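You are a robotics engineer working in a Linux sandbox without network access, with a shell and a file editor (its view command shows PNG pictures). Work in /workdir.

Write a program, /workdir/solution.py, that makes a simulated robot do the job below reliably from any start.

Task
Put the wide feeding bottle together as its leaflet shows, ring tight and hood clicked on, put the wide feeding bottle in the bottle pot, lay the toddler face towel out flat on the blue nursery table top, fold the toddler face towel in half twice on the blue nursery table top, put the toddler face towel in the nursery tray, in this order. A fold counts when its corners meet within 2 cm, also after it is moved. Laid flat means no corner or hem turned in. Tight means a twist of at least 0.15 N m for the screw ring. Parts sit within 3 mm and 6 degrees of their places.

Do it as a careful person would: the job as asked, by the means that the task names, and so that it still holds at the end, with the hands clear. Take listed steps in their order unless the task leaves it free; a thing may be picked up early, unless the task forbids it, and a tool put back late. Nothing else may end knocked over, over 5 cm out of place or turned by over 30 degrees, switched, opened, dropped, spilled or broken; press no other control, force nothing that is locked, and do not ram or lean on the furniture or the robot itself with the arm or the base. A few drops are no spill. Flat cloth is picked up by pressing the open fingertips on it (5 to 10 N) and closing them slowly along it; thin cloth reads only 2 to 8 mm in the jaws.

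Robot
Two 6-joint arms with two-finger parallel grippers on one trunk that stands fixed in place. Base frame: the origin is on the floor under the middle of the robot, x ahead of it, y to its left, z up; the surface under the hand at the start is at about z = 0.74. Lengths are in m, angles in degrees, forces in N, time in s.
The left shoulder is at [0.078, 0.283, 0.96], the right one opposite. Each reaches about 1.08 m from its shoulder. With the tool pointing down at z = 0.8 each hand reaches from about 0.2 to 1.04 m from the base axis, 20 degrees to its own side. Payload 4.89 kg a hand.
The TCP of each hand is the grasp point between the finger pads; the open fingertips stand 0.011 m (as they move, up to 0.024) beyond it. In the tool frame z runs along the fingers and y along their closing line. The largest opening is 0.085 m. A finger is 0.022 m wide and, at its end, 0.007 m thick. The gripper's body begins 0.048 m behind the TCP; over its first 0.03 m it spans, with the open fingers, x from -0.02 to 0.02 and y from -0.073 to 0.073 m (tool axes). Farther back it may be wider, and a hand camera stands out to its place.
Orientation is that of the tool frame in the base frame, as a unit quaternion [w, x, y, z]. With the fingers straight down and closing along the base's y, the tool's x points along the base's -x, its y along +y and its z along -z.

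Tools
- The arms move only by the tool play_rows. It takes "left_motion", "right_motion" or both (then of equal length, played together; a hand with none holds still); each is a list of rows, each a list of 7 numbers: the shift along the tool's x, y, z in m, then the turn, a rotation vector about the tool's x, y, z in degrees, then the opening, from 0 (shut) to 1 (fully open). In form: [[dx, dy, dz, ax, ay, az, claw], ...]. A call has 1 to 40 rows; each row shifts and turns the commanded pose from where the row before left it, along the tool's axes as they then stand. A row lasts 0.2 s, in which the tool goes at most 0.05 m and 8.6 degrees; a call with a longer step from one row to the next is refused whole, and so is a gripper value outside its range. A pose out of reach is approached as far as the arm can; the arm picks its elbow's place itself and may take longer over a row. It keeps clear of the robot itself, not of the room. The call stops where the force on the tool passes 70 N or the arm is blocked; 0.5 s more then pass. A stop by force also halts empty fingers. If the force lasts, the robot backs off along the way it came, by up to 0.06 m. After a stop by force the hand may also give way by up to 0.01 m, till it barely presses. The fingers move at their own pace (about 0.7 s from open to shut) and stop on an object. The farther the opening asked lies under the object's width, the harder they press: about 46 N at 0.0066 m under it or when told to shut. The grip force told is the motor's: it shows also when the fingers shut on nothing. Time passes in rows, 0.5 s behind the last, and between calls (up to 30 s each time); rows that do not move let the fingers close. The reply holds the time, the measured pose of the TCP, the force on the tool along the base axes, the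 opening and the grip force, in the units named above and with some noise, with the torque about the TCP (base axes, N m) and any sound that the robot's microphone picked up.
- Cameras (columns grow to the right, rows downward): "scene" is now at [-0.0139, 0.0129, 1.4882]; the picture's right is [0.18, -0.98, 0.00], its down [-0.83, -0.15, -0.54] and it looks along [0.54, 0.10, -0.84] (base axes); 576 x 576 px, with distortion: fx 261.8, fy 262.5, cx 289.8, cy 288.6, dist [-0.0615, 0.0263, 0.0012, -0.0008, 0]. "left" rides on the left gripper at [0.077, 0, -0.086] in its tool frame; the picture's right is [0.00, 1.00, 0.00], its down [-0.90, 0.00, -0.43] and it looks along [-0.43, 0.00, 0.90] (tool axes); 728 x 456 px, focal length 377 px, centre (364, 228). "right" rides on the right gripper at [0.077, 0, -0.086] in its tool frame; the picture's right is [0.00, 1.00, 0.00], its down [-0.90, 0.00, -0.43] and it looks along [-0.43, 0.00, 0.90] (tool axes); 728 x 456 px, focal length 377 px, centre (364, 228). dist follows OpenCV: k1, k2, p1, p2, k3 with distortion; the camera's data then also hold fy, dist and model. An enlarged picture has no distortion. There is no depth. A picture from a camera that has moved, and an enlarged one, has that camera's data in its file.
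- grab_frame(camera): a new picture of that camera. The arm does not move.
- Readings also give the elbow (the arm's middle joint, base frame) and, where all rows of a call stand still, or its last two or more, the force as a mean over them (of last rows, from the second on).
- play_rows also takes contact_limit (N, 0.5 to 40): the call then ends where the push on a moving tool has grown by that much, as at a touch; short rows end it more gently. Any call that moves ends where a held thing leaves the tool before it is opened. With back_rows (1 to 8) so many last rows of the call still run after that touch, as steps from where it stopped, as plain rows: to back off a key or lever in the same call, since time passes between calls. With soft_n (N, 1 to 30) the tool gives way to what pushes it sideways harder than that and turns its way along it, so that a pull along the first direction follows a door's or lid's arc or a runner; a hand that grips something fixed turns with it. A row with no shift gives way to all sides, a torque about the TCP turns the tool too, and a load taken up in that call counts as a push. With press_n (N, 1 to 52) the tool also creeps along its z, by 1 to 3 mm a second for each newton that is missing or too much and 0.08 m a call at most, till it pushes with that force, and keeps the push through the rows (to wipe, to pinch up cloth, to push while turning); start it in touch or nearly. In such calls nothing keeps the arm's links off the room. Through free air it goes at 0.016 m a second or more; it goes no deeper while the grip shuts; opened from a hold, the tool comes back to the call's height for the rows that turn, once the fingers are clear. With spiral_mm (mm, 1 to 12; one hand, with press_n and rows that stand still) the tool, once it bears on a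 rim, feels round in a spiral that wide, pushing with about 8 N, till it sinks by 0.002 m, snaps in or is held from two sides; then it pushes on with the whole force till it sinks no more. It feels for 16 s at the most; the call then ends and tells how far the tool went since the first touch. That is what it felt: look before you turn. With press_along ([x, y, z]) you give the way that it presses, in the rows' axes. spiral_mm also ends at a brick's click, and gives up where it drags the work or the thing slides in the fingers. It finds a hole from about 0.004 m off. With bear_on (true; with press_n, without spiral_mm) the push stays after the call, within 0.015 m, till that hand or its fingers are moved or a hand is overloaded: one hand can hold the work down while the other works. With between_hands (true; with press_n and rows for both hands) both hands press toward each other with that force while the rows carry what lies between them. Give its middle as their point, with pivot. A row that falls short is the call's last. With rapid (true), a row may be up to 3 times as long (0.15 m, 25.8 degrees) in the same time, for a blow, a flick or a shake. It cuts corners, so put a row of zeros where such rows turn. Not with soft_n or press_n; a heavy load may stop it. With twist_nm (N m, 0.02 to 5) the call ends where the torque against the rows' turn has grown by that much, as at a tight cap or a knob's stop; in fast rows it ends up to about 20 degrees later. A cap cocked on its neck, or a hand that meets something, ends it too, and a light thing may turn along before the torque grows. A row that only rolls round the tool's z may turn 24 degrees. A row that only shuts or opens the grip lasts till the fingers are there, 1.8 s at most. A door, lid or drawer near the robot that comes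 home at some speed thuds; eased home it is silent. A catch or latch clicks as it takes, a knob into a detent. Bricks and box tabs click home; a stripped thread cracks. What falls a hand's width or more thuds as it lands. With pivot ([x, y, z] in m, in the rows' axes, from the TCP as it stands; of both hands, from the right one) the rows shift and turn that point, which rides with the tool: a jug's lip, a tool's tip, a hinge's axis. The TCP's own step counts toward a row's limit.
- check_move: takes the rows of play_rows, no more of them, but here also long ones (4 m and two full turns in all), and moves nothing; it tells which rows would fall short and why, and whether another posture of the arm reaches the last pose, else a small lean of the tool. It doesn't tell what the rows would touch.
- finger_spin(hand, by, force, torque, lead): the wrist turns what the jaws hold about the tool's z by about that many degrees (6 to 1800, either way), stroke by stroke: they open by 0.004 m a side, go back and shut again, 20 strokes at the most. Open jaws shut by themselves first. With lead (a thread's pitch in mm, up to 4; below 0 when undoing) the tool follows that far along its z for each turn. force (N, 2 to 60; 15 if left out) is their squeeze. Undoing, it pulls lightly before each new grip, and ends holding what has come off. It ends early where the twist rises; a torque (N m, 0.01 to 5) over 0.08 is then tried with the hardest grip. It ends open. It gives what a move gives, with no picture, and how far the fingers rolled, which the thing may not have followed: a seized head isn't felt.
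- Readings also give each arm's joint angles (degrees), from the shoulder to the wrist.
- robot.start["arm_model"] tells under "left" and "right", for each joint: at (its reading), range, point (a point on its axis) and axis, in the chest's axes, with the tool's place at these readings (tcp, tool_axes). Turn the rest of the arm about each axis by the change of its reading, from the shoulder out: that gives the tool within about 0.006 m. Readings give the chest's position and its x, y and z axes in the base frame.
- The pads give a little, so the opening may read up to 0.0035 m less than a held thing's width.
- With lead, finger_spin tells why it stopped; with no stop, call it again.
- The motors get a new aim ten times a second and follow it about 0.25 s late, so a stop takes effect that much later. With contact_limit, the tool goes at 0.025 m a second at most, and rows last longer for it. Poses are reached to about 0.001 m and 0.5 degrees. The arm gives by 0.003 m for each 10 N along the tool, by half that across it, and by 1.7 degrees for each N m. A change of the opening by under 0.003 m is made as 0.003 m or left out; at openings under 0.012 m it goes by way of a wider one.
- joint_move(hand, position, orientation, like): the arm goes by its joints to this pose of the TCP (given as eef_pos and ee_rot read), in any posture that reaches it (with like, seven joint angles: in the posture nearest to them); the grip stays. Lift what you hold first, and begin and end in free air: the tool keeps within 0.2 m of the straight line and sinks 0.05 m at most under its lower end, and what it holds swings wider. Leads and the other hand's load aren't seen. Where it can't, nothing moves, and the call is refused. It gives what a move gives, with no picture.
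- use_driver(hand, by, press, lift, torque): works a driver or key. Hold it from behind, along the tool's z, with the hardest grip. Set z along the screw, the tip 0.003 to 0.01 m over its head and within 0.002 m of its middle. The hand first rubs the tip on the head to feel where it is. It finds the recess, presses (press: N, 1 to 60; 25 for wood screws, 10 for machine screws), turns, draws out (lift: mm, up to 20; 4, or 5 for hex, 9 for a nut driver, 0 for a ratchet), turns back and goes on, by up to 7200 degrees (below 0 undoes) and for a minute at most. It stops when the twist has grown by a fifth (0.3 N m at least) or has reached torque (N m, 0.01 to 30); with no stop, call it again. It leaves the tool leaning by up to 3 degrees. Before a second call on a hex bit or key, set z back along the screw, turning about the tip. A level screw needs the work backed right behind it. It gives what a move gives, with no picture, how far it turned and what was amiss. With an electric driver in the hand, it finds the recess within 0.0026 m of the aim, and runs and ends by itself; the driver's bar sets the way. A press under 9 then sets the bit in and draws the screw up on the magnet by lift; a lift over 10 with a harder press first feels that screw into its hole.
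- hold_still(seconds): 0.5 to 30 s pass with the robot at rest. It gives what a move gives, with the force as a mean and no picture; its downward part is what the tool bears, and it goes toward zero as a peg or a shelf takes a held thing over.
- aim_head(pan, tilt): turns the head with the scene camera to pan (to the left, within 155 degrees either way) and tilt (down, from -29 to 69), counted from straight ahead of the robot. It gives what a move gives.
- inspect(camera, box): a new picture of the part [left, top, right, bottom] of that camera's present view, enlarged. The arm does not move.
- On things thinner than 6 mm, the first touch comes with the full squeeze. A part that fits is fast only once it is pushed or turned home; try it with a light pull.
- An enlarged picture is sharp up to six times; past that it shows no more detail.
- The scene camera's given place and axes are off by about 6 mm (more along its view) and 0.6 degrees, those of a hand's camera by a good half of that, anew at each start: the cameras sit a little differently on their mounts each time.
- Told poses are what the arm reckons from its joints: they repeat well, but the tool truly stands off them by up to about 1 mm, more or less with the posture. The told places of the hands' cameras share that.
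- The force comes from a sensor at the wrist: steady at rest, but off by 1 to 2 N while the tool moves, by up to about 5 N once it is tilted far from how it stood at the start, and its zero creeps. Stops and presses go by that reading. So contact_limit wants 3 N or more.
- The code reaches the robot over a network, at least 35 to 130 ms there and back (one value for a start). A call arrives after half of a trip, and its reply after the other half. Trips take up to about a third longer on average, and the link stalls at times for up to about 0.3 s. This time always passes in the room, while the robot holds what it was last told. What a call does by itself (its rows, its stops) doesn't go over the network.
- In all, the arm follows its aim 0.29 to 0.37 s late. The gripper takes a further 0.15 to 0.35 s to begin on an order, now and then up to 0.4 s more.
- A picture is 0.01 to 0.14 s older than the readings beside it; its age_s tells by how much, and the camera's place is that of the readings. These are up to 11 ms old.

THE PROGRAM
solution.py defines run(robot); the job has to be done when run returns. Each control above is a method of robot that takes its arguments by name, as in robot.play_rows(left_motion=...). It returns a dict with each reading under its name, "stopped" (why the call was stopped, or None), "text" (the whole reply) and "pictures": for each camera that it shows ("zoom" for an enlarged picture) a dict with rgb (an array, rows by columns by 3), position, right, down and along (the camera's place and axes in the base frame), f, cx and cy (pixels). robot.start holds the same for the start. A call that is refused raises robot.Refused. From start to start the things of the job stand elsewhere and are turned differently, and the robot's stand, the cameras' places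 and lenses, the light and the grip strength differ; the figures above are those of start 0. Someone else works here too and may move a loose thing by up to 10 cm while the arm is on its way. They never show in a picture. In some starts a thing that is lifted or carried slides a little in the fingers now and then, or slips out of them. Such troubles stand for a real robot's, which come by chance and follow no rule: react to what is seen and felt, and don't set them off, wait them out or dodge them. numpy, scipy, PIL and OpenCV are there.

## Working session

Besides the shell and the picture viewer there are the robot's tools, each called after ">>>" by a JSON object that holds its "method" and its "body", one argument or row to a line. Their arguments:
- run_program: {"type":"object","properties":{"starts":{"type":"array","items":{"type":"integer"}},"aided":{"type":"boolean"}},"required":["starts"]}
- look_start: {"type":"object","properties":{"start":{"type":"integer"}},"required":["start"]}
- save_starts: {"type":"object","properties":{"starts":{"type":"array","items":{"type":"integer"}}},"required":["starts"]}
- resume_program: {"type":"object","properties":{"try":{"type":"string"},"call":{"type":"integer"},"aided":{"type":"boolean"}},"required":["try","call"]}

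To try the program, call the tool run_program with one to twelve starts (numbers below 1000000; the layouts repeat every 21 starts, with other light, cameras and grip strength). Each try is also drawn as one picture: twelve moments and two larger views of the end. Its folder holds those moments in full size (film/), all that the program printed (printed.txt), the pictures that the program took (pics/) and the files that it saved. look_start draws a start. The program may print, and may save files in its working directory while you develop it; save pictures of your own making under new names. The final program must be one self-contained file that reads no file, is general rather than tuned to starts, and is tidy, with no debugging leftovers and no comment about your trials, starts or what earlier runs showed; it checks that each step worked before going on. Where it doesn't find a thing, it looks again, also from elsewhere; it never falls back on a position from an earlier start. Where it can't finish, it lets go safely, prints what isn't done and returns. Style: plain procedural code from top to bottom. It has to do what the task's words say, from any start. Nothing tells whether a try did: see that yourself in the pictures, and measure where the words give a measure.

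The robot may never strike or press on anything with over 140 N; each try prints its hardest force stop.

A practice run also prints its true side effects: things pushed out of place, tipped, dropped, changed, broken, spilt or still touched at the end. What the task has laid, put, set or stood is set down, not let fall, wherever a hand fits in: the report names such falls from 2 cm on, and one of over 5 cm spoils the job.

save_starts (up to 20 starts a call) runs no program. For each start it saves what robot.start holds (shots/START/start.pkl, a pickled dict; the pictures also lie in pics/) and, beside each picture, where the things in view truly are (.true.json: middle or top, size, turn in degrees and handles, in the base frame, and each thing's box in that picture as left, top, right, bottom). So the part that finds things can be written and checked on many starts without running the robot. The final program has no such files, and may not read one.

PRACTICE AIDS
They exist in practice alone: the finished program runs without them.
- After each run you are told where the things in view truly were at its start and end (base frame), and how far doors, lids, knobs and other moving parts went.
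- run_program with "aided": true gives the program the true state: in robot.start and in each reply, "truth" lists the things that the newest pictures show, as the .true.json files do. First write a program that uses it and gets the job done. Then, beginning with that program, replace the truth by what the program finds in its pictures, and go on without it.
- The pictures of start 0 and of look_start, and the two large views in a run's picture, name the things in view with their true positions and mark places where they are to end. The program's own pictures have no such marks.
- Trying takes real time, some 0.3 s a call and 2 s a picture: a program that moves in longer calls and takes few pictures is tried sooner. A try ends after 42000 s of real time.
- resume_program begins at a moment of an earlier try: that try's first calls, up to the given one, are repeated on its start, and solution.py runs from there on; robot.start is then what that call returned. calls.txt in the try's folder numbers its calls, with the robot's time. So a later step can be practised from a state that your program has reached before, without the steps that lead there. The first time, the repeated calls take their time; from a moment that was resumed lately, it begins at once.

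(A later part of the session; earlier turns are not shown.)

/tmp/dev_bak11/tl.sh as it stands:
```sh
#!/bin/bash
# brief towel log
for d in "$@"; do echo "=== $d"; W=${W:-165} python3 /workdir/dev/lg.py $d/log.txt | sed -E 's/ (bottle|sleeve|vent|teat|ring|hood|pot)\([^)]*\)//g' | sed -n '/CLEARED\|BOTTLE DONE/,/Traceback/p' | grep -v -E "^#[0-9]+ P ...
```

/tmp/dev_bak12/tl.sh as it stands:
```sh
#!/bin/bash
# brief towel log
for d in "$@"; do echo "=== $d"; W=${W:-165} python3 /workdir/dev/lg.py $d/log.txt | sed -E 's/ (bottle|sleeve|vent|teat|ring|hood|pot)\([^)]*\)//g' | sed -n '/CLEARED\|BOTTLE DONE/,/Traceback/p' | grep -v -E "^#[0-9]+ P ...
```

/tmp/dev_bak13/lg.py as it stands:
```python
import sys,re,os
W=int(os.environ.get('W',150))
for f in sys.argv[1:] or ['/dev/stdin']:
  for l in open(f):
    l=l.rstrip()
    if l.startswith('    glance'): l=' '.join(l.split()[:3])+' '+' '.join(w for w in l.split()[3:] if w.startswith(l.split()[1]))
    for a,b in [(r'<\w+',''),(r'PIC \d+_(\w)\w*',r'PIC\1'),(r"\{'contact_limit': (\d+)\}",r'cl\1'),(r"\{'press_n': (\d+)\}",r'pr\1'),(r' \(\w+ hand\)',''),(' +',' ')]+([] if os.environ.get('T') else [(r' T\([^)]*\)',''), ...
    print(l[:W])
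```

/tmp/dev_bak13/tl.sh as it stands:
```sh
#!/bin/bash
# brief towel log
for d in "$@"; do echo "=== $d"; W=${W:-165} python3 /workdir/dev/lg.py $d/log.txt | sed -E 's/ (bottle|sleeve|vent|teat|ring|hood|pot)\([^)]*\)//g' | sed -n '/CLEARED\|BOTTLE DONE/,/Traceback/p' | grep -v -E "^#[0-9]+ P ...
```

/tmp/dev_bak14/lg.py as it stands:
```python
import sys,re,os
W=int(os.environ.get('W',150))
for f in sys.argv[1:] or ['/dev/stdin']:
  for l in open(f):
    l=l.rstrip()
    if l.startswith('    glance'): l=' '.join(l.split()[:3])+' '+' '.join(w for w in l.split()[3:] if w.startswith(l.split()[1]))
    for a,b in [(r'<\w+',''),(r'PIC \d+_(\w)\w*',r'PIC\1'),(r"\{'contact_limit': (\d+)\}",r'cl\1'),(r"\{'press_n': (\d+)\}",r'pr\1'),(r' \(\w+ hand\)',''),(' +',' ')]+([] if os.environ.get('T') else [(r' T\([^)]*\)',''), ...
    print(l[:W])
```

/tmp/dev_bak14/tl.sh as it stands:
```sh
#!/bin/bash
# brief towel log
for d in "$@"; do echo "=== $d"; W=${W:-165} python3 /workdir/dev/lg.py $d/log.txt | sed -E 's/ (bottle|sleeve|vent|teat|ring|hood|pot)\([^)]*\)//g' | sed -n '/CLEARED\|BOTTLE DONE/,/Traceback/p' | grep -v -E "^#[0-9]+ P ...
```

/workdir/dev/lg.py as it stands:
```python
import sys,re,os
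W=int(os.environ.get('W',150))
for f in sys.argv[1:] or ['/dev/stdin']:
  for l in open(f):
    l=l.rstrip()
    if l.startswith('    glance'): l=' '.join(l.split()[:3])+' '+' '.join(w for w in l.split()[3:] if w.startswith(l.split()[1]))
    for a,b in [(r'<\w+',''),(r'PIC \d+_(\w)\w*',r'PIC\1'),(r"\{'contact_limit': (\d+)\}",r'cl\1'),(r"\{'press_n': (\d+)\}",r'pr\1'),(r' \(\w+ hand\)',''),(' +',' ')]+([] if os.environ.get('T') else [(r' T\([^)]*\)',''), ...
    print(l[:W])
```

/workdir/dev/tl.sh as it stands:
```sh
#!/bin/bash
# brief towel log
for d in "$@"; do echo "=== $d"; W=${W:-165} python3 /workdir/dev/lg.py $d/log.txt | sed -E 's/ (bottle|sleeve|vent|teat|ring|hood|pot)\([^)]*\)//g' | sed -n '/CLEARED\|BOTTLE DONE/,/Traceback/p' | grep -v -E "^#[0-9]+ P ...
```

```bash
cd /workdir; for s in 70 72 74; do dev/tl.sh runs/038_start$s | grep -v -E "corner_below|outermost|swing_over|lowest_tip none" | sed -E 's/look_at_towel (area [0-9.]+).*/look \1/' | cut -c1-130; done
```

```text
=== runs/038_start70
BOTTLE DONE
 look area 0.0207
 pinch_corners => False
 look area 0.0190
#180 344s tip R(622.3,17.7,1273.4) o6.0
 change_hands length 0.168
#192 360s tip L(566.5,-74.6,1204.5) o2.5
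 change_hands length 0.226
#205 379s tip R(587.5,71.1,1059.6) o2.7
 take_diagonal => True
 draw_taut 0.440
#208 393s draw_out:1378 L(704.2,170.4,820.9) o2.5 F0 R(704.4,-238.5,819.5) o2.5 F0.1
#209 PICs towel (538,-75,753) (705,-250,804) (579,19,746) (705,184,813) open 0.45
#219 PICs towel (574,-39,752) (704,-250,804) (619,29,785) (759,156,750) open 0.43
 pinch_corners => True
 draw_taut 0.301
#223 PICs towel (635,59,1088) (636,-197,1154) (638,124,1178) (638,154,952) open 0.15
#224 PICs towel (635,59,1088) (636,-197,1154) (638,124,1178) (640,155,952) open 0.15
 hangs_open => False
#226 421s shake:1407 L(636.9,100.8,1170.5) o5.3 F-0.1 R(635.7,-170.6,1169.4) o2.5 F-0.1
 draw_taut 0.297
#229 PICs towel (630,60,1087) (636,-195,1154) (635,121,1179) (610,139,949) open 0.16
#230 PICs towel (631,60,1087) (636,-195,1154) (635,121,1179) (606,135,949) open 0.16
 hangs_open => False
#232 428s shake:1407 L(636.9,98.6,1170.1) o5.3 F-0.6 R(635.7,-168.7,1169.7) o2.5 F0.1
 draw_taut 0.300
#235 PICs towel (631,60,1089) (636,-197,1154) (635,124,1179) (610,134,947) open 0.15
#236 PICs towel (631,60,1089) (636,-197,1154) (635,124,1179) (615,134,947) open 0.15
 hangs_open => False
#249 454s tip L(581.3,-28.8,1053.8) o3.2
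 change_hands length 0.379
#262 472s tip R(592.8,12.6,1072) o2.7
 take_diagonal => True
 draw_taut 0.435
#265 486s draw_out:1378 L(703.8,169.2,820.5) o3.2 F0 R(705.2,-237.8,820.8) o2.5 F-0.2
#266 PICs towel (566,-74,751) (705,-259,823) (590,2,743) (704,185,826) open 0.35
#276 PICs towel (557,-90,751) (705,-259,823) (619,20,767) (799,118,763) open 0.47
 pinch_corners => True
 draw_taut 0.295
#280 PICs towel (596,-180,938) (637,-203,1172) (635,131,1160) (604,136,948) open 0.13
#281 PICs towel (602,-183,938) (637,-203,1172) (635,131,1160) (602,135,948) open 0.13
 hangs_open => True
#282 517s draw_out:1378 L(740.6,108.5,780.3) o4.5 F1.4 R(739.9,-180.7,780.7) o2.5 F0.4
#285 PICs towel (516,-187,751) (776,-206,743) (800,126,744) (541,149,743) open 0.99
 look area 0.0895
 can_fold => True
#295 PICs towel (522,-191,751) (739,-203,754) (758,126,755) (541,146,743) open 0.89
 fold_gauge l (541,146) front 71 d 139 side 29
 fold_gauge r (512,-192) front 83 d 150 side 3
 fold_gauge l (542,145) front 61 d 136 side 27
 fold_gauge r (511,-192) front 66 d 138 side 2
 fold_gauge l (542,145) front 56 d 136 side 26
 fold_gauge r (509,-192) front 54 d 133 side 3
 fold_gauge l (542,144) front 52 d 135 side 26
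 fold_gauge r (507,-192) front 51 d 133 side 3
 fold_gauge l (542,143) front 48 d 134 side 27
 fold_gauge r (505,-192) front 47 d 134 side 3
 fold_gauge l (542,143) front 46 d 132 side 27
 fold_gauge r (505,-191) front 42 d 132 side 2
#315 550s fold_lengthwise:1577 L(577.9,113.9,783.2) o4.0 F-0.2 R(534.4,-190.1,781.4) o4.0 F1.3
#316 PICs towel (505,-191,751) (544,-205,762) (589,127,763) (543,143,743) open 0.5
#318 PICl> towel (504,-192,747) (497,-198,759) (540,134,759) (543,143,743) open 0.51
 stacked_corners l at(542,143) (0,-10) (-1,1) (-2,2)
#319 PICr>
 stacked_corners r at(505,-191) (7,7) (7,6) (6,7)
 fold_lengthwise => 14,2,7,7
 look area 0.0464
#331 PICs towel (505,-186,747) (497,-193,759) (537,106,790) (560,119,752) open 0.46
 fold_gauge l (498,-200) front 83 d 195 side 59
 fold_gauge l (498,-199) front 63 d 182 side 63
#337 578s fold_across:1609 L(567.6,-144.3,792.6) o6.5 F0.6
#338 PICs towel (504,-187,747) (497,-194,758) (505,-156,802) (519,-121,766) open 0.27
 stacked_corners l at(498,-199) (-15,-3) (-3,-3) (-8,3)
 fold_across => 14
 look area 0.0245
#352 PICs towel (505,-191,744) (496,-198,749) (500,-201,755) (503,-187,764) open 0.21
#353 608s lay_folded:1629 R(773,-405.9,834.9) o12.5 F1.3
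#354 610s lay_folded:1629 R(776.2,-336.4,788.9) o12.5 F1.5
#355 PICs towel (705,-460,749) (696,-458,754) (707,-459,761) (703,-446,769) open 0.22
 look area 0.0262
#360 618s travel:390 R(722.7,-467.8,924.9) o40.5 F0
 stacked_corners r at(692,-468) (-22,-10) (-8,-3) (-9,-2)
 put_in_tray => 14
TOWEL DONE
#362 620s travel:390 R(434.1,-392.6,980) o80.5 F0.1
glance pot True
#364 622s return_pot:968 R(431,-386.5,935.5) o80.5 F0.4
#365 624s return_pot:969 R(431.5,-386.9,883.2) o80.5 F0.4 cl4
#366 627s return_pot:970 R(431.7,-387.1,883.3) o50.5 F3.2
#367 634s slide_pot:915 R(469.1,-100.4,886) o50.5 F-1.1
#368 635s slide_pot:916 R(469.1,-100.6,882.8) o50.5 F0.6 cl4 row 3: touch
#369 637s release:567 R(468.9,-100.3,925.3) o80.5 F-0.5
#370 639s travel:390 R(469.6,-100.1,980) o80.5 F-0.5
glance pot True
END wall 5786
=== runs/038_start72
BOTTLE DONE
 look area 0.0236
 pinch_corners => False
 look area 0.0215
#157 302s tip R(590.8,9.8,1321.1) o8.2
 change_hands length 0.123
#169 322s tip L(577.3,-55.6,1212.4) o4.1
 change_hands length 0.218
#181 342s tip R(569.8,28.1,1224.9) o7.1
 change_hands length 0.209
#193 362s tip L(657.9,-87.1,1188) o4.1
 change_hands length 0.255
#206 380s tip R(595.9,36.7,1092.9) o4.1
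 take_diagonal => True
 draw_taut 0.438
#209 396s draw_out:1378 L(602.8,358.2,819.5) o3.7 F0.2 R(602.7,-50.3,819.9) o3.7 F1.1
#210 PICs towel (603,373,804) (467,186,744) (612,-56,772) (494,118,743) open 0.37
#221 PICs towel (603,373,804) (503,149,743) (612,-36,743) (528,105,783) open 0.39
 pinch_corners => True
 draw_taut 0.291
#225 PICs towel (536,314,1155) (527,58,1109) (536,-8,922) (538,-7,1175) open 0.13
#226 PICs towel (536,314,1155) (526,58,1108) (541,-8,922) (538,-7,1175) open 0.14
 hangs_open => False
#228 428s shake:1407 L(536.2,285,1169.7) o3.7 F0 R(538.6,23.2,1170.2) o3.1 F0
 draw_taut 0.292
#231 PICs towel (536,314,1155) (561,312,943) (544,1,923) (538,-8,1175) open 0.15
#232 PICs towel (536,314,1155) (531,305,943) (536,2,920) (538,-8,1175) open 0.16
 hangs_open => True
#233 439s draw_out:1378 L(636.6,298,779.7) o3.7 F1.5 R(638.6,9.1,780) o2.7 F1.1
#236 PICs towel (679,325,743) (422,334,744) (408,-3,744) (673,-6,745) open 1.0
 look area 0.0896
 can_fold => True
#247 PICs towel (641,322,758) (424,329,744) (420,-9,744) (633,1,767) open 0.87
 fold_gauge l (425,326) front 70 d 139 side 19
 fold_gauge r (411,-9) front 71 d 139 side 11
 fold_gauge l (426,320) front 57 d 137 side 21
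 fold_gauge r (403,-14) front 64 d 136 side 8
 fold_gauge l (425,316) front 50 d 132 side 23
 fold_gauge r (396,-17) front 61 d 134 side 6
 fold_gauge l (426,314) front 49 d 132 side 24
 fold_gauge r (390,-19) front 59 d 134 side 5
 fold_gauge l (426,312) front 49 d 133 side 25
 fold_gauge r (385,-21) front 58 d 133 side 5
 fold_gauge l (426,310) front 47 d 132 side 25
 fold_gauge r (380,-22) front 56 d 134 side 4
#267 473s fold_lengthwise:1577 L(464.3,282.1,782.6) o4.4 F-0.8 R(422.4,-20.5,783.8) o4.8 F-0.1
#268 PICs towel (474,296,765) (432,311,746) (375,-21,745) (427,-30,773) open 0.51
#270 PICl> towel (423,300,752) (432,311,745) (375,-21,744) (380,-31,749) open 0.52
 stacked_corners l at(426,310) (2,-12) (2,-13) (-9,1)
#271 PICr>
 stacked_corners r at(380,-22) (-3,12) (2,2) (-4,12)
 fold_lengthwise => 13,11,12,-3
 look area 0.0455
#283 PICs towel (418,256,796) (451,287,756) (375,-14,743) (381,-24,749) open 0.46
 fold_gauge l (373,-28) front 81 d 200 side 50
 fold_gauge l (373,-27) front 62 d 186 side 58
#289 501s fold_across:1609 L(440.7,24.9,792.4) o6.8 F1
#290 PICs towel (378,14,802) (397,51,769) (375,-14,743) (381,-24,749) open 0.27
 stacked_corners l at(373,-27) (-15,-1) (-5,4) (-5,4)
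 fold_across => 17
 look area 0.0240
#304 PICs towel (372,-29,751) (377,-16,770) (376,-19,743) (382,-30,747) open 0.21
#305 533s lay_folded:1629 R(540.4,-230.4,826.3) o13.6 F-0.2
#306 535s lay_folded:1629 R(523.5,-173.7,788.8) o13.6 F-0.1
#307 PICs towel (494,-309,757) (486,-295,775) (494,-310,747) (509,-315,753) open 0.22
 look area 0.0247
#312 541s travel:390 R(517.8,-315.2,923.6) o40.5 F1.3
 stacked_corners r at(487,-322) (-28,-6) (-2,-19) (-12,-6)
 put_in_tray => 27
 look area 0.0257
#325 PICs towel (532,-299,781) (531,-288,784) (500,-310,748) (536,-306,772) open 0.26
 pinch_corners => True
#326 560s take_up:1457 R(533.1,-40.6,831.2) o8.2 F0.9
#329 PICs towel (517,52,754) (516,56,749) (482,-248,751) (485,-19,756) open 0.35
 look area 0.0331
#340 PICs towel (517,52,754) (516,56,749) (521,-232,764) (483,-23,754) open 0.32
 pinch_corners => True
#341 585s take_up:1457 R(517.1,26.6,831.6) o6.8 F1.4
#344 PICs towel (523,65,748) (522,69,743) (425,107,747) (484,4,752) open 0.3
 look area 0.0252
#353 PICs towel (514,64,748) (512,69,743) (413,74,753) (479,2,755) open 0.26
 pinch_corners => True
#364 623s tip L(571.8,-94.7,1248.8) o6.1
 change_hands length 0.182
#376 640s tip R(573.7,56.4,1125.4) o4.4
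 change_hands length 0.305
#389 660s tip L(578.6,-43.2,1132.3) o5.4
 change_hands length 0.299
#402 681s tip R(601,42.2,1153.1) o5.1
 change_hands length 0.279
#415 700s tip L(577.5,-39.8,1165.8) o4.8
 change_hands length 0.267
 take_diagonal => False
#425 PICs towel (602,216,748) (572,267,748) (503,44,743) (431,71,743) open 0.41
 look area 0.0373
#436 PICs towel (602,216,748) (572,267,748) (501,41,744) (468,51,761) open 0.39
 pinch_corners => True
#447 755s tip R(556.3,54.9,1053.7) o2.7
 change_hands length 0.377
#460 776s tip L(590.4,-9.7,1092.6) o6.1
 take_diagonal => True
 draw_taut 0.429
#463 790s draw_out:1378 L(604.7,352.3,817.8) o4.1 F0.1 R(605.6,-46.4,820.2) o2.7 F1.4
#464 PICs towel (513,79,749) (605,-66,809) (472,221,746) (605,374,794) open 0.36
#474 PICs towel (498,63,749) (605,-66,809) (509,228,762) (692,322,752) open 0.48
 pinch_corners => True
 draw_taut 0.302
#478 PICs towel (501,-5,992) (537,-17,1159) (535,321,1156) (522,302,929) open 0.13
#479 PICs towel (502,-7,992) (537,-17,1158) (535,322,1156) (525,304,929) open 0.13
 hangs_open => True
#480 822s draw_out:1378 L(638.8,302.9,780.1) o5.1 F1.5 R(641,4.5,780.1) o2.4 F0.7
#483 PICs towel (490,-26,748) (640,-10,751) (611,318,762) (422,302,744) open 0.79
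 look area 0.0729
 can_fold => False
#495 PICs towel (525,5,777) (637,-9,751) (602,321,761) (466,298,774) open 0.67
 pinch_corners => True
 draw_taut 0.299
#499 PICs towel (536,3,1167) (547,-7,917) (554,329,929) (535,314,1165) open 0.1
 hangs_open => True
#501 858s draw_out:1378 L(637.9,302.1,780.2) o4.1 F1.7 R(640.2,6.7,781.4) o4.8 F1.7
#504 PICs towel (674,-7,743) (411,-12,743) (415,325,750) (676,311,747) open 0.97
 look area 0.0878
 can_fold => True
#515 PICs towel (632,-8,756) (415,-9,743) (423,327,750) (634,310,760) open 0.89
 fold_gauge l (419,328) front 70 d 140 side 27
 fold_gauge r (413,-8) front 72 d 150 side 0
 fold_gauge l (420,328) front 57 d 136 side 27
 fold_gauge r (413,-8) front 55 d 138 side 2
 fold_gauge l (420,327) front 52 d 133 side 27
 fold_gauge r (412,-8) front 42 d 133 side 2
 fold_gauge l (420,327) front 52 d 132 side 27
 fold_gauge r (411,-7) front 37 d 135 side 2
 fold_gauge l (421,327) front 51 d 128 side 27
 fold_gauge r (411,-3) front 31 d 132 side -1
#532 892s fold_lengthwise:1577 L(462.8,299.1,783) o4.4 F0 R(432.9,-1.3,781.4) o4.4 F-0.8
#533 PICs towel (443,-16,759) (412,-9,744) (423,327,750) (472,311,766) open 0.49
#535 PICl> towel (404,-13,765) (412,-9,743) (421,327,745) (413,320,755) open 0.51
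 stacked_corners l at(421,327) (7,-8) (7,-10) (-4,1)
#536 PICr>
 stacked_corners r at(411,-3) (8,9) (7,6) (6,8)
 fold_lengthwise => 17,11,9,8
 look area 0.0457
#550 PICs towel (446,-8,785) (439,-6,754) (462,325,755) (462,314,769) open 0.42
 pinch_corners => True
 draw_taut 0.299
#554 PICs towel (537,-17,1173) (530,-15,1143) (535,322,1149) (535,311,1163) open 0.16
 hangs_open => False
#557 924s shake:1407 L(537,288.8,1170.8) o6.8 F0.1 R(536.5,19,1169.9) o8.2 F0.4
 draw_taut 0.300
 hangs_open => False
#563 932s shake:1407 L(536.3,289.6,1170) o6.8 F0.2 R(536.2,18.4,1169.8) o8.2 F0.1
 draw_taut 0.300
 hangs_open => False
#580 957s tip R(637,25.1,1138) o7.5
 change_hands length 0.301
#593 977s tip L(579.5,-27.4,1169.9) o4.8
 change_hands length 0.264
#606 997s tip R(590,45.5,1147.1) o8.2
 change_hands length 0.284
#619 1014s tip L(592.7,-27.9,1184.9) o4.8
Traceback (most recent call last):
=== runs/038_start74
BOTTLE DONE
 look area 0.0232
 pinch_corners => False
 look area 0.0213
#158 294s tip R(609.3,22.5,1299.1) o7.9
 change_hands length 0.142
#170 309s tip L(554,-72,1215.5) o2.9
 change_hands length 0.216
#182 325s tip R(531.6,77,1087.1) o2.9
 take_diagonal => True
 draw_taut 0.427
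#185 339s draw_out:1378 L(581.9,174.7,820) o2.9 F-0.5 R(546.9,-220.4,820.3) o2.9 F-0.4
#186 PICs towel (405,-56,743) (543,-251,807) (504,18,743) (584,196,816) open 0.41
#196 PICs towel (434,-78,752) (604,-213,743) (495,31,744) (584,196,816) open 0.55
 pinch_corners => True
 draw_taut 0.292
#200 PICs towel (495,-185,1146) (482,-167,924) (483,163,980) (498,150,1166) open 0.16
#201 PICs towel (495,-185,1146) (482,-167,924) (488,161,979) (498,150,1166) open 0.17
 hangs_open => True
#202 369s draw_out:1378 L(612.5,117.2,780) o2.3 F0.1 R(587.1,-170.5,780.8) o4.3 F-0.2
#205 PICs towel (618,-198,749) (358,-147,744) (456,176,745) (590,118,749) open 0.88
 look area 0.0810
 can_fold => False
#216 PICs towel (608,-205,748) (401,-151,760) (494,156,760) (584,116,749) open 0.79
 pinch_corners => True
 draw_taut 0.309
#220 PICs towel (513,-181,921) (496,-187,1149) (497,154,1151) (516,154,925) open 0.08
#221 PICs towel (513,-181,921) (495,-187,1149) (497,154,1151) (514,154,925) open 0.08
 hangs_open => True
#222 402s draw_out:1378 L(613.3,125.6,780.5) o4.0 F0.7 R(587.4,-179,780.3) o4.0 F-0.1
#225 PICs towel (357,-172,743) (618,-195,754) (651,141,743) (389,165,743) open 1.0
 look area 0.0918
 can_fold => True
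#235 PICs towel (377,-180,743) (581,-189,773) (611,139,765) (399,158,743) open 0.84
 fold_lengthwise => None
#239 PICs towel (377,-180,743) (628,-190,747) (651,137,752) (399,158,743) open 0.97
 look area 0.0880
#250 PICs towel (419,-178,756) (626,-192,748) (653,137,752) (442,151,758) open 0.87
 pinch_corners => True
 draw_taut 0.308
#254 PICs towel (495,-187,1146) (504,-192,931) (501,141,918) (497,153,1148) open 0.07
 hangs_open => True
#256 451s draw_out:1378 L(613.7,125.2,779.4) o4.3 F0.4 R(587.6,-177.9,779.7) o4.3 F0.4
#259 PICs towel (629,-197,747) (369,-183,743) (385,154,743) (648,139,747) open 1.0
 look area 0.0918
 can_fold => True
#269 PICs towel (590,-184,774) (378,-181,743) (396,158,743) (607,138,770) open 0.88
 fold_gauge l (394,155) front 71 d 132 side 26
 fold_gauge r (375,-179) front 74 d 143 side -1
 fold_gauge l (394,155) front 71 d 131 side 26
 fold_gauge r (375,-179) front 56 d 133 side 3
 fold_gauge l (394,155) front 71 d 130 side 27
 fold_gauge r (376,-178) front 50 d 132 side 2
#280 478s fold_lengthwise:1577 L(455.2,124.1,783.5) o4.0 F1.6 R(415.6,-177.5,781.9) o4.0 F0.8
#281 PICs towel (417,-184,778) (377,-181,744) (393,156,743) (460,138,776) open 0.5
#283 PICl> towel (438,-184,786) (375,-179,744) (391,156,743) (481,137,766) open 0.5
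 stacked_corners l at(394,155) (-48,-16) (0,1) (0,1)
#284 PICr>
 stacked_corners r at(376,-178) (-41,7) (0,2) (-1,3)
 fold_lengthwise => 9,-48,7,-41
 look area 0.0454
#297 PICs towel (449,-187,780) (418,-178,756) (389,150,749) (481,136,766) open 0.46
 pinch_corners => False
#300 PICs towel (447,-188,779) (390,-180,743) (389,150,749) (481,136,766) open 0.49
 look area 0.0446
 can_fold => False
#311 PICs towel (458,-174,768) (429,-175,758) (433,139,764) (497,131,765) open 0.39
 pinch_corners => True
 draw_taut 0.296
#315 PICs towel (527,-185,1139) (493,-181,1143) (497,144,1150) (492,22,926) open 0.21
 hangs_open => False
#318 527s shake:1407 L(495.6,115.9,1170) o3.6 F0.5 R(496.9,-151,1170.9) o6.5 F0.1
 draw_taut 0.297
#321 PICs towel (527,-186,1139) (494,-182,1143) (496,143,1150) (466,19,927) open 0.21
#322 PICs towel (527,-186,1139) (494,-182,1143) (496,143,1150) (462,18,928) open 0.22
 hangs_open => False
#324 534s shake:1407 L(496.4,116.6,1170.2) o3.6 F0.1 R(497.2,-151.6,1171.3) o6.5 F0
 draw_taut 0.298
#327 PICs towel (527,-186,1138) (494,-183,1143) (497,144,1150) (466,18,927) open 0.22
#328 PICs towel (527,-187,1138) (494,-183,1142) (497,144,1150) (462,18,928) open 0.22
 hangs_open => False
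#341 560s tip R(621.2,43.9,1039.4) o4.3
 change_hands length 0.394
#354 577s tip L(587.7,-42,1092.8) o2.9
 take_diagonal => True
 draw_taut 0.439
#357 592s draw_out:1378 L(581.1,179,819.2) o2.3 F0.4 R(546.1,-226.7,820) o4.0 F-0.1
#358 PICs towel (544,-249,818) (431,-48,743) (586,193,781) (418,1,743) open 0.37
#369 PICs towel (553,-224,754) (459,-69,777) (577,193,781) (461,-33,743) open 0.39
 pinch_corners => True
 draw_taut 0.271
#373 PICs towel (503,-214,936) (493,-171,1170) (506,126,1135) (479,-137,1121) open 0.14
#375 620s shake:1407 L(496.5,102.6,1169.2) o2.3 F0.4 R(498.2,-139.1,1170) o7.2 F-0.2
 draw_taut 0.273
#378 PICs towel (497,-205,932) (494,-173,1170) (487,126,1136) (479,-139,1122) open 0.13
#379 PICs towel (500,-204,931) (494,-173,1170) (487,126,1136) (480,-139,1122) open 0.13
 hangs_open => False
#381 627s shake:1407 L(497.3,104.7,1169.8) o2.3 F0.9 R(498.4,-139.5,1170.2) o7.2 F-0.3
 draw_taut 0.273
#384 PICs towel (497,-207,934) (494,-173,1170) (488,126,1135) (478,-138,1122) open 0.13
 hangs_open => False
#398 651s tip R(555,20.6,1066.1) o4.0
 change_hands length 0.368
#411 668s tip L(620.1,8.3,1096.7) o2.3
 take_diagonal => True
 draw_taut 0.421
#414 682s draw_out:1378 L(582.4,172.3,820.8) o2.3 F0.8 R(548.6,-218.2,819.9) o4.0 F0.1
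#415 PICs towel (545,-245,826) (442,-42,743) (585,199,830) (433,29,743) open 0.36
#425 PICs towel (536,-213,754) (472,-59,762) (585,199,830) (437,19,743) open 0.4
 pinch_corners => True
 draw_taut 0.293
#429 PICs towel (493,-184,924) (496,-185,1151) (498,147,1183) (470,143,953) open 0.12
#430 PICs towel (493,-184,924) (496,-185,1151) (498,147,1183) (468,144,953) open 0.12
 hangs_open => True
#431 712s draw_out:1378 L(613.8,118.1,780.8) o2.3 F0.1 R(587.7,-168.7,780.2) o4.0 F0.2
#434 PICs towel (359,-171,743) (620,-196,755) (665,135,743) (409,163,743) open 1.0
 look area 0.0900
 can_fold => True
#445 PICs towel (370,-174,743) (583,-190,773) (628,137,756) (418,159,743) open 0.87
 fold_gauge l (417,156) front 70 d 137 side 18
 fold_gauge r (367,-176) front 72 d 152 side 11
 fold_gauge l (417,156) front 60 d 135 side 25
 fold_gauge r (363,-176) front 58 d 148 side 5
 fold_gauge l (418,155) front 54 d 133 side 24
 fold_gauge r (359,-176) front 43 d 137 side 5
 fold_gauge l (418,153) front 50 d 132 side 24
 fold_gauge r (354,-175) front 38 d 134 side 4
 fold_gauge l (418,151) front 48 d 131 side 24
 fold_gauge r (350,-175) front 34 d 137 side 3
#462 743s fold_lengthwise:1577 L(454.3,120.8,781.2) o4.0 F0.7 R(373,-174.3,781.6) o2.9 F1.4
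#463 PICs towel (347,-175,743) (372,-191,777) (467,136,762) (422,153,743) open 0.51
#465 PICl> towel (347,-175,743) (351,-182,747) (421,145,761) (422,154,743) open 0.52
 stacked_corners l at(418,151) (-6,-9) (-6,2) (-7,3)
#466 PICr>
 stacked_corners r at(350,-175) (-1,9) (2,2) (-3,9)
 fold_lengthwise => 14,1,9,-1
 look area 0.0452
#478 PICs towel (347,-169,743) (351,-176,747) (420,130,787) (440,137,748) open 0.46
 fold_gauge l (344,-180) front 85 d 202 side 62
 fold_gauge l (345,-179) front 65 d 185 side 63
#484 770s fold_across:1609 L(421,-132.6,792.7) o6.5 F0.7
#485 PICs towel (347,-169,743) (351,-176,748) (355,-134,802) (380,-91,766) open 0.27
 stacked_corners l at(345,-179) (-18,0) (-6,-1) (-7,0)
 fold_across => 14
 look area 0.0238
#498 PICs towel (349,-176,743) (353,-183,747) (350,-183,754) (350,-166,765) open 0.21
#499 798s lay_folded:1629 R(491.3,-380.9,826.6) o13.1 F0.3
#500 800s lay_folded:1629 R(488.3,-322.2,789.7) o13.1 F0.7
#501 PICs towel (431,-454,747) (438,-461,754) (431,-452,758) (421,-438,768) open 0.22
 look area 0.0246
#506 806s travel:390 R(456.6,-464.9,925.4) o40.3 F0
 stacked_corners r at(427,-467) (-30,3) (-4,-10) (-13,-2)
 put_in_tray => 27
 look area 0.0257
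 pinch_corners => False
 look area 0.0235
#531 841s tip L(596.9,-70.8,1320.9) o7.6
 change_hands length 0.110
#543 857s tip R(614.9,41.4,1270.2) o3.2
 change_hands length 0.165
#555 872s tip L(589.8,-37.9,1175.9) o4.9
 change_hands length 0.256
#568 893s tip R(599.5,19.6,1178.9) o7.9
 change_hands length 0.257
#581 909s tip L(586.2,-11.7,1184.7) o4.9
 change_hands length 0.251
 take_diagonal => False
#591 PICs towel (598,78,816) (580,79,793) (390,-56,743) (373,-119,747) open 0.37
 look area 0.0360
#601 PICs towel (577,79,812) (576,81,785) (373,-70,744) (386,-139,770) open 0.34
 pinch_corners => True
#602 948s take_up:1457 R(440.7,89.8,830.5) o5.2 F-0.2
#605 PICs towel (593,117,762) (609,83,750) (352,105,748) (410,176,743) open 0.39
 look area 0.0359
#615 PICs towel (594,109,743) (612,77,745) (364,64,761) (409,175,743) open 0.36
 pinch_corners => True
#626 986s tip R(592.9,6.8,1056.9) o3.6
 change_hands length 0.379
#639 1002s tip L(602.5,-5.1,1083.8) o2.9
 take_diagonal => True
 draw_taut 0.436
#642 1016s draw_out:1378 L(582,181,820.7) o2.9 F0.3 R(547.9,-227.1,821.3) o3.6 F0
#643 PICs towel (546,-244,802) (441,-29,743) (584,203,818) (436,30,743) open 0.33
#653 PICs towel (553,-205,754) (464,-45,773) (584,203,818) (466,-8,743) open 0.34
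 pinch_corners => True
 draw_taut 0.261
#657 PICs towel (512,-179,917) (496,-172,1169) (497,135,1167) (493,-124,1113) open 0.11
#659 1043s shake:1407 L(496.6,98.8,1170.2) o2.9 F0.3 R(496.2,-132.8,1169.7) o3.6 F-0.2
 draw_taut 0.264
#662 PICs towel (515,-173,918) (495,-173,1170) (497,137,1168) (493,-123,1114) open 0.12
 hangs_open => False
#665 1050s shake:1407 L(496.7,100,1170.2) o2.9 F0.2 R(496.6,-134.9,1169.3) o3.6 F-0.9
Traceback (most recent call last):
```

```bash
cd /workdir; for s in 81; do dev/tl.sh runs/038_start$s | grep -v -E "corner_below|outermost|swing_over|lowest_tip none" | sed -E 's/look_at_towel (area [0-9.]+).*/look \1/' | cut -c1-130; done; for s in 66 76; do echo == $s; sed -n '/GIVEUP/,/Traceback/p' runs/038_start$s/log.txt > /tmp/l$s.txt; W=130 python3 dev/lg.py /tmp/l$s.txt | sed -E 's/ (bottle|sleeve|vent|teat|ring|hood|pot)\([^)]*\)//g' | grep -E "=>|length|draw_taut [0-9]|stacked|PIC. towel.*open (0.[5-9]|1)|gauge" | cut -c1-110; done
```

```text
=== runs/038_start81
BOTTLE DONE
 look area 0.0264
 pinch_corners => False
 look area 0.0242
#183 346s tip R(624.6,5.8,1308.3) o2.8
 change_hands length 0.144
#195 362s tip L(573.2,-9.6,1080.5) o2.8
 take_diagonal => True
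 draw_taut 0.440
#198 377s draw_out:1378 L(656.4,243,820) o2.4 F0.7 R(691.2,-167,819.6) o2.8 F0.2
#199 PICs towel (530,-18,743) (692,-183,816) (571,81,744) (655,263,819) open 0.36
#209 PICs towel (550,13,743) (692,-183,816) (599,96,774) (684,198,746) open 0.4
 pinch_corners => True
 draw_taut 0.294
#213 PICs towel (608,114,1062) (608,-131,1167) (606,203,1163) (590,209,955) open 0.17
 hangs_open => False
#216 405s shake:1407 L(607.4,164,1169.6) o6.4 F-0.6 R(607,-100.1,1169.6) o2.8 F-0.1
 draw_taut 0.295
#219 PICs towel (608,114,1063) (607,-131,1167) (606,204,1163) (587,192,947) open 0.16
 hangs_open => False
#222 412s shake:1407 L(607.9,164.8,1169.9) o6.4 F-0.3 R(606.9,-101.3,1170) o2.8 F0
 draw_taut 0.295
#225 PICs towel (609,115,1063) (607,-131,1167) (606,205,1163) (587,189,947) open 0.16
#226 PICs towel (609,115,1063) (607,-131,1167) (606,205,1163) (590,191,947) open 0.16
 hangs_open => False
#239 436s tip L(640.7,-34.3,1070.5) o2.8
 change_hands length 0.366
#252 456s tip R(599.1,23,1091.7) o2.8
 take_diagonal => True
 draw_taut 0.439
#255 471s draw_out:1378 L(654.3,241.3,820.9) o2.8 F-0.2 R(690.7,-166.5,819.5) o2.8 F0.5
#256 PICs towel (578,-9,745) (692,-180,817) (519,78,743) (652,265,819) open 0.37
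#266 PICs towel (605,-11,784) (705,-123,743) (544,50,743) (652,265,819) open 0.4
 pinch_corners => True
 draw_taut 0.277
#270 PICs towel (609,-122,1175) (600,-133,951) (597,-56,1080) (607,194,1168) open 0.15
#271 PICs towel (609,-122,1175) (600,-135,952) (600,-56,1079) (607,194,1168) open 0.15
 hangs_open => False
#273 499s shake:1407 L(606.4,155,1170.5) o2.4 F-0.2 R(608.8,-92.1,1169.8) o5.6 F-0.1
 draw_taut 0.284
#276 PICs towel (609,-126,1176) (596,-118,945) (603,-56,1084) (607,197,1168) open 0.15
#277 PICs towel (609,-126,1176) (604,-117,944) (603,-56,1084) (607,197,1168) open 0.15
 hangs_open => False
#279 506s shake:1407 L(607.7,159,1169.9) o2.4 F-0.6 R(608.9,-95.2,1169.6) o5.6 F0.2
 draw_taut 0.285
#282 PICs towel (609,-126,1176) (593,-119,946) (602,-55,1085) (607,197,1167) open 0.15
#283 PICs towel (609,-126,1176) (597,-118,946) (602,-55,1085) (607,197,1167) open 0.15
 hangs_open => False
#296 530s tip R(644.7,108.9,1092) o2.4
 change_hands length 0.347
#309 547s tip L(531.6,-31.6,1045) o2.8
 take_diagonal => True
 draw_taut 0.441
#312 561s draw_out:1378 L(657.2,243,820.1) o2.4 F0.1 R(691.8,-167.2,820.9) o2.0 F0.5
#313 PICs towel (534,22,743) (690,-167,784) (513,61,743) (656,260,796) open 0.43
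#323 PICs towel (532,15,743) (689,-168,785) (543,87,757) (702,230,744) open 0.51
 pinch_corners => True
 draw_taut 0.305
#327 PICs towel (614,-107,900) (602,-122,1137) (606,201,1148) (600,220,931) open 0.1
#328 PICs towel (613,-108,900) (602,-122,1137) (606,201,1148) (604,222,932) open 0.1
 hangs_open => True
#329 591s draw_out:1378 L(696,189.8,779.3) o5.6 F-0.1 R(721.5,-109.3,780.6) o2.0 F0.8
#332 PICs towel (481,-126,743) (740,-122,743) (735,210,743) (474,210,743) open 0.99
 look area 0.0874
 can_fold => True
#343 PICs towel (491,-127,743) (703,-116,756) (697,203,760) (485,210,743) open 0.89
 fold_gauge l (484,210) front 70 d 138 side 25
 fold_gauge r (486,-130) front 74 d 140 side 12
 fold_gauge l (484,208) front 61 d 136 side 27
 fold_gauge r (482,-129) front 61 d 140 side 0
 fold_gauge l (485,208) front 55 d 130 side 27
 fold_gauge r (482,-128) front 44 d 137 side 2
 fold_gauge l (485,208) front 55 d 129 side 27
 fold_gauge r (482,-127) front 35 d 131 side 1
#357 622s fold_lengthwise:1577 L(531.2,180.2,782) o4.4 F-1.1 R(508.6,-124.1,781.9) o4.4 F1
#358 PICs towel (489,-129,743) (522,-133,759) (540,193,766) (495,209,743) open 0.48
#360 PICl> towel (486,-127,743) (480,-133,764) (488,202,755) (494,209,743) open 0.52
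 stacked_corners l at(485,208) (-4,-6) (-4,-7) (-11,2)
#361 PICr>
 stacked_corners r at(482,-127) (4,3) (3,4) (2,5)
 fold_lengthwise => 18,7,3,4
 look area 0.0455
#375 PICs towel (480,-125,743) (516,-122,797) (538,191,803) (537,202,757) open 0.44
 pinch_corners => True
 draw_taut 0.304
#379 PICs towel (517,-40,967) (609,-140,1184) (607,187,1189) (604,200,1146) open 0.29
 hangs_open => False
#382 655s shake:1407 L(605.9,169,1170) o6.4 F-0.3 R(608.4,-106.1,1169.6) o3.6 F0.6
 draw_taut 0.306
#385 PICs towel (512,-44,969) (609,-141,1184) (607,187,1189) (605,200,1146) open 0.3
 hangs_open => False
#388 663s shake:1407 L(605.8,169.9,1171.3) o6.4 F-0.4 R(608.9,-106.6,1170.1) o3.6 F0.5
 draw_taut 0.306
#391 PICs towel (524,-43,963) (609,-140,1184) (607,187,1190) (605,201,1147) open 0.27
#392 PICs towel (529,-43,961) (609,-140,1184) (607,187,1190) (605,201,1147) open 0.27
 hangs_open => False
#405 686s tip L(580.1,-97.5,1071.7) o2.8
 change_hands length 0.359
#418 706s tip R(546.4,27.8,1090.1) o3.2
 take_diagonal => True
 draw_taut 0.442
#421 721s draw_out:1378 L(656.8,244.9,820.8) o2.8 F-0.2 R(693,-168.8,820) o2.8 F0.9
#422 PICs towel (620,5,743) (694,-179,793) (511,87,749) (651,270,810) open 0.45
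#432 PICs towel (612,-5,744) (693,-179,792) (548,101,775) (711,232,745) open 0.58
 pinch_corners => True
 draw_taut 0.309
#436 PICs towel (571,-124,958) (609,-129,1139) (606,203,1166) (601,207,928) open 0.16
#437 PICs towel (569,-124,959) (609,-129,1139) (606,203,1165) (609,207,928) open 0.16
 hangs_open => True
#438 750s draw_out:1378 L(695.5,192.1,779.7) o5.2 F0.3 R(722.7,-110.8,780.3) o2.8 F1.5
#441 PICs towel (538,-141,746) (791,-95,744) (738,224,743) (473,191,743) open 0.99
 look area 0.0858
 can_fold => False
#453 PICs towel (574,-120,773) (790,-96,744) (729,230,743) (516,193,759) open 0.89
 pinch_corners => True
 draw_taut 0.310
#457 PICs towel (608,-131,1163) (614,-113,901) (616,223,925) (606,205,1148) open 0.09
#458 PICs towel (608,-131,1163) (602,-113,901) (602,223,925) (606,205,1148) open 0.09
 hangs_open => True
#459 787s draw_out:1378 L(695.5,193,779.3) o4.4 F0.5 R(722.2,-111.1,779.4) o2.8 F0.7
#462 PICs towel (740,-118,743) (474,-127,743) (467,211,751) (730,213,751) open 1.0
 look area 0.0883
 can_fold => True
#473 PICs towel (696,-118,758) (482,-125,743) (478,212,751) (690,207,777) open 0.89
 fold_gauge l (478,210) front 73 d 152 side 22
 fold_gauge r (468,-129) front 83 d 151 side 11
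 fold_gauge l (481,204) front 52 d 142 side 21
 fold_gauge r (461,-133) front 71 d 143 side 7
 fold_gauge l (482,198) front 35 d 131 side 21
 fold_gauge r (454,-136) front 61 d 138 side 5
 fold_gauge l (482,193) front 35 d 130 side 23
 fold_gauge r (447,-137) front 55 d 140 side 4
 fold_gauge l (482,188) front 35 d 130 side 22
 fold_gauge r (441,-139) front 45 d 135 side 4
 fold_gauge l (482,184) front 35 d 131 side 24
 fold_gauge r (438,-141) front 41 d 130 side 5
#493 820s fold_lengthwise:1577 L(509.1,158.2,782.1) o2.8 F1.2 R(470.1,-137.5,783.5) o4.4 F0.4
#494 PICs towel (480,-150,763) (439,-141,743) (482,185,754) (509,169,781) open 0.47
#496 PICl> towel (431,-147,762) (439,-141,743) (480,189,747) (474,182,750) open 0.5
 stacked_corners l at(482,184) (8,-3) (8,-5) (0,4)
#497 PICr>
 stacked_corners r at(438,-141) (8,8) (9,6) (9,6)
 fold_lengthwise => 19,8,8,8
 look area 0.0450
#511 PICs towel (468,-144,790) (440,-135,743) (520,168,777) (518,170,776) open 0.44
 pinch_corners => True
 draw_taut 0.310
#515 PICs towel (607,-142,1176) (507,-35,964) (607,193,1165) (606,195,1164) open 0.35
 hangs_open => False
#518 854s shake:1407 L(607.3,172.2,1170) o6.4 F-0.3 R(606.5,-109,1169.5) o2.8 F0.6
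 draw_taut 0.311
#521 PICs towel (607,-142,1177) (495,-35,972) (607,194,1165) (605,196,1164) open 0.32
#522 PICs towel (607,-142,1177) (506,-36,966) (607,194,1165) (605,196,1164) open 0.31
 hangs_open => False
#524 862s shake:1407 L(607.2,172.3,1169.9) o6.4 F0.1 R(606.6,-108.9,1169.7) o2.8 F0.7
 draw_taut 0.311
#527 PICs towel (607,-141,1177) (495,-35,975) (607,194,1165) (605,196,1164) open 0.32
#528 PICs towel (607,-141,1177) (497,-36,973) (607,194,1165) (605,196,1164) open 0.32
 hangs_open => False
#541 887s tip L(646,-42.1,1053.7) o4.0
 change_hands length 0.383
#554 904s tip R(638.6,41.8,1083.2) o2.4
 take_diagonal => True
 draw_taut 0.439
#557 918s draw_out:1378 L(656.3,240.5,819.5) o3.6 F0.2 R(692.3,-165.7,821.2) o2.4 F1
#558 PICs towel (693,-179,807) (573,-21,745) (652,248,775) (577,115,743) open 0.39
#569 PICs towel (734,-141,746) (599,-27,760) (652,248,775) (567,121,743) open 0.49
 pinch_corners => True
 draw_taut 0.301
#573 PICs towel (635,-115,910) (606,-137,1149) (603,190,1126) (618,199,993) open 0.17
#574 PICs towel (627,-117,909) (606,-137,1149) (603,190,1126) (617,198,993) open 0.16
 hangs_open => True
#575 951s draw_out:1378 L(696.1,188.6,779.6) o3.6 F-0.1 R(721.7,-107.5,779.4) o4.4 F1.2
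#578 PICs towel (480,-138,745) (744,-125,753) (703,208,743) (505,198,743) open 0.91
 look area 0.0807
 can_fold => False
#590 PICs towel (520,-135,759) (741,-128,753) (714,209,743) (546,189,756) open 0.82
 pinch_corners => True
 draw_taut 0.310
#594 PICs towel (606,-136,1148) (612,-130,917) (614,208,916) (606,204,1146) open 0.09
#595 PICs towel (606,-136,1148) (617,-130,917) (613,208,916) (606,204,1146) open 0.09
 hangs_open => True
#596 988s draw_out:1378 L(694.9,193.3,779.5) o4.4 F0 R(720.9,-112.4,779.7) o4.0 F1.1
#599 PICs towel (755,-119,747) (492,-140,743) (464,198,746) (724,214,754) open 1.0
 look area 0.0890
 can_fold => True
#609 PICs towel (712,-119,774) (502,-138,744) (476,201,746) (685,195,779) open 0.87
 fold_gauge l (474,199) front 71 d 136 side 27
 fold_gauge r (494,-138) front 78 d 144 side 6
 fold_gauge l (475,197) front 65 d 134 side 26
 fold_gauge r (490,-140) front 63 d 139 side 4
 fold_gauge l (476,195) front 63 d 130 side 27
 fold_gauge r (487,-141) front 52 d 138 side 3
 fold_gauge l (477,193) front 62 d 129 side 26
 fold_gauge r (487,-141) front 40 d 129 side 2
#623 1018s fold_lengthwise:1577 L(533,169.9,783.5) o4.8 F-0.1 R(518.6,-136.6,782.6) o4.8 F0.7
#624 PICs towel (522,-148,778) (490,-143,744) (480,196,746) (532,171,785) open 0.46
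#626 PICl> towel (476,-150,743) (490,-143,743) (480,196,745) (474,185,746) open 0.51
 stacked_corners l at(477,193) (3,-7) (3,-8) (-6,3)
#627 PICr>
 stacked_corners r at(487,-141) (13,12) (12,12) (12,12)
 fold_lengthwise => 16,9,12,13
 look area 0.0458
#639 PICs towel (474,-144,743) (488,-137,743) (498,176,759) (480,157,792) open 0.47
 fold_gauge l (473,-150) front 91 d 201 side 67
 fold_gauge l (473,-149) front 71 d 187 side 67
 fold_gauge l (473,-148) front 62 d 183 side 66
#647 1046s fold_across:1609 L(539.1,-86.2,789.9) o6.4 F0.8
#648 PICs towel (474,-144,743) (488,-137,743) (487,-66,767) (478,-103,800) open 0.26
 stacked_corners l at(473,-148) (-19,-6) (-3,-4) (-8,2)
 fold_across => 21
 look area 0.0244
#663 PICs towel (510,-146,757) (492,-138,745) (514,-126,795) (513,-135,793) open 0.25
 pinch_corners => True
#664 1070s take_up:1457 R(512.8,111.9,830.9) o7.2 F0.5
#667 PICs towel (471,182,755) (459,-60,754) (498,199,779) (473,185,771) open 0.26
 look area 0.0234
#678 PICs towel (457,160,755) (482,-62,776) (479,182,779) (458,163,770) open 0.24
 pinch_corners => True
Traceback (most recent call last):
== 66
 pinch_corners => False
 change_hands length 0.145
 take_diagonal => True
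 draw_taut 0.424
 pinch_corners => True
 draw_taut 0.245
 draw_taut 0.247
 hangs_open => False
 draw_taut 0.247
 hangs_open => False
 change_hands length 0.333
 take_diagonal => True
 draw_taut 0.438
#129 PICl towel (442,-10,744) (615,-173,811) (518,96,751) (664,233,743) open 0.51
 pinch_corners => True
 draw_taut 0.293
 hangs_open => False
 draw_taut 0.294
 hangs_open => False
 draw_taut 0.295
 hangs_open => False
 change_hands length 0.358
 take_diagonal => True
 draw_taut 0.440
#186 PICl towel (447,-18,744) (616,-174,820) (520,97,752) (675,228,743) open 0.52
 pinch_corners => True
 draw_taut 0.299
 hangs_open => False
 draw_taut 0.302
 hangs_open => False
 draw_taut 0.299
 hangs_open => False
 change_hands length 0.362
 take_diagonal => True
 draw_taut 0.437
 pinch_corners => True
 draw_taut 0.306
 hangs_open => True
 can_fold => False
 pinch_corners => False
 can_fold => False
 pinch_corners => False
 can_fold => False
#276 PICs towel (650,-86,780) (425,-117,744) (432,208,747) (653,208,769) open 0.83
 pinch_corners => False
#279 PICs towel (657,-86,777) (425,-117,744) (432,207,746) (690,205,744) open 0.87
 pinch_corners => False
 pinch_corners => False
 change_hands length 0.240
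 take_diagonal => True
 draw_taut 0.438
 pinch_corners => False
 pinch_corners => True
 draw_taut 0.295
 hangs_open => True
#361 PICs towel (616,-106,756) (757,-108,782) (790,200,788) (587,191,758) open 0.69
 pinch_corners => True
 draw_taut 0.288
 hangs_open => True
#382 PICs towel (737,-110,743) (534,-110,744) (520,201,763) (742,207,750) open 0.81
 pinch_corners => False
#385 PICs towel (738,-109,743) (537,-110,744) (482,199,749) (742,207,750) open 0.84
#397 PICs towel (739,-109,743) (574,-92,759) (521,193,768) (740,209,750) open 0.76
 pinch_corners => True
 draw_taut 0.298
 hangs_open => True
 can_fold => False
#419 PICs towel (577,-123,743) (738,-110,771) (733,213,771) (523,202,743) open 0.79
 pinch_corners => True
 draw_taut 0.296
 hangs_open => True
 can_fold => False
#439 PICs towel (616,-110,758) (764,-119,748) (783,210,752) (520,183,743) open 0.81
 pinch_corners => True
#443 PICs towel (573,191,758) (654,-41,743) (783,210,753) (520,185,743) open 0.55
#454 PICs towel (568,187,760) (655,-41,743) (778,211,750) (516,171,743) open 0.52
 pinch_corners => True
 pinch_corners => True
 change_hands length 0.332
== 76
 pinch_corners => False
 change_hands length 0.146
 change_hands length 0.315
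 take_diagonal => True
 draw_taut 0.408
 pinch_corners => False
 pinch_corners => False
 change_hands length 0.350
 take_diagonal => True
 draw_taut 0.439
 pinch_corners => False
 pinch_corners => False
 change_hands length 0.359
 take_diagonal => True
 draw_taut 0.440
 pinch_corners => False
 pinch_corners => False
 change_hands length 0.345
 take_diagonal => True
 draw_taut 0.440
#295 PICr towel (551,423,832) (430,244,744) (663,20,743) (498,143,747) open 0.5
 pinch_corners => True
 draw_taut 0.294
 hangs_open => False
 draw_taut 0.297
 hangs_open => False
 draw_taut 0.297
 hangs_open => False
 change_hands length 0.350
 take_diagonal => True
 draw_taut 0.438
#352 PICr towel (551,417,808) (413,237,744) (656,14,745) (482,131,746) open 0.52
 pinch_corners => True
 draw_taut 0.291
 hangs_open => False
 draw_taut 0.290
 hangs_open => False
 draw_taut 0.292
 hangs_open => False
 change_hands length 0.350
 take_diagonal => True
 draw_taut 0.438
#409 PICr towel (551,416,796) (401,224,744) (652,8,744) (500,117,749) open 0.59
#415 PICs towel (551,416,796) (443,186,744) (645,8,744) (538,108,784) open 0.5
 pinch_corners => True
 draw_taut 0.297
 hangs_open => False
 draw_taut 0.297
 hangs_open => False
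 draw_taut 0.297
 hangs_open => False
 change_hands length 0.364
 take_diagonal => True
 draw_taut 0.430
 pinch_corners => False
 pinch_corners => False
 change_hands length 0.336
 take_diagonal => True
 draw_taut 0.440
 pinch_corners => False
 pinch_corners => False
 change_hands length 0.352
 take_diagonal => True
 draw_taut 0.438
 pinch_corners => False
 pinch_corners => False
 change_hands length 0.348
 take_diagonal => True
```

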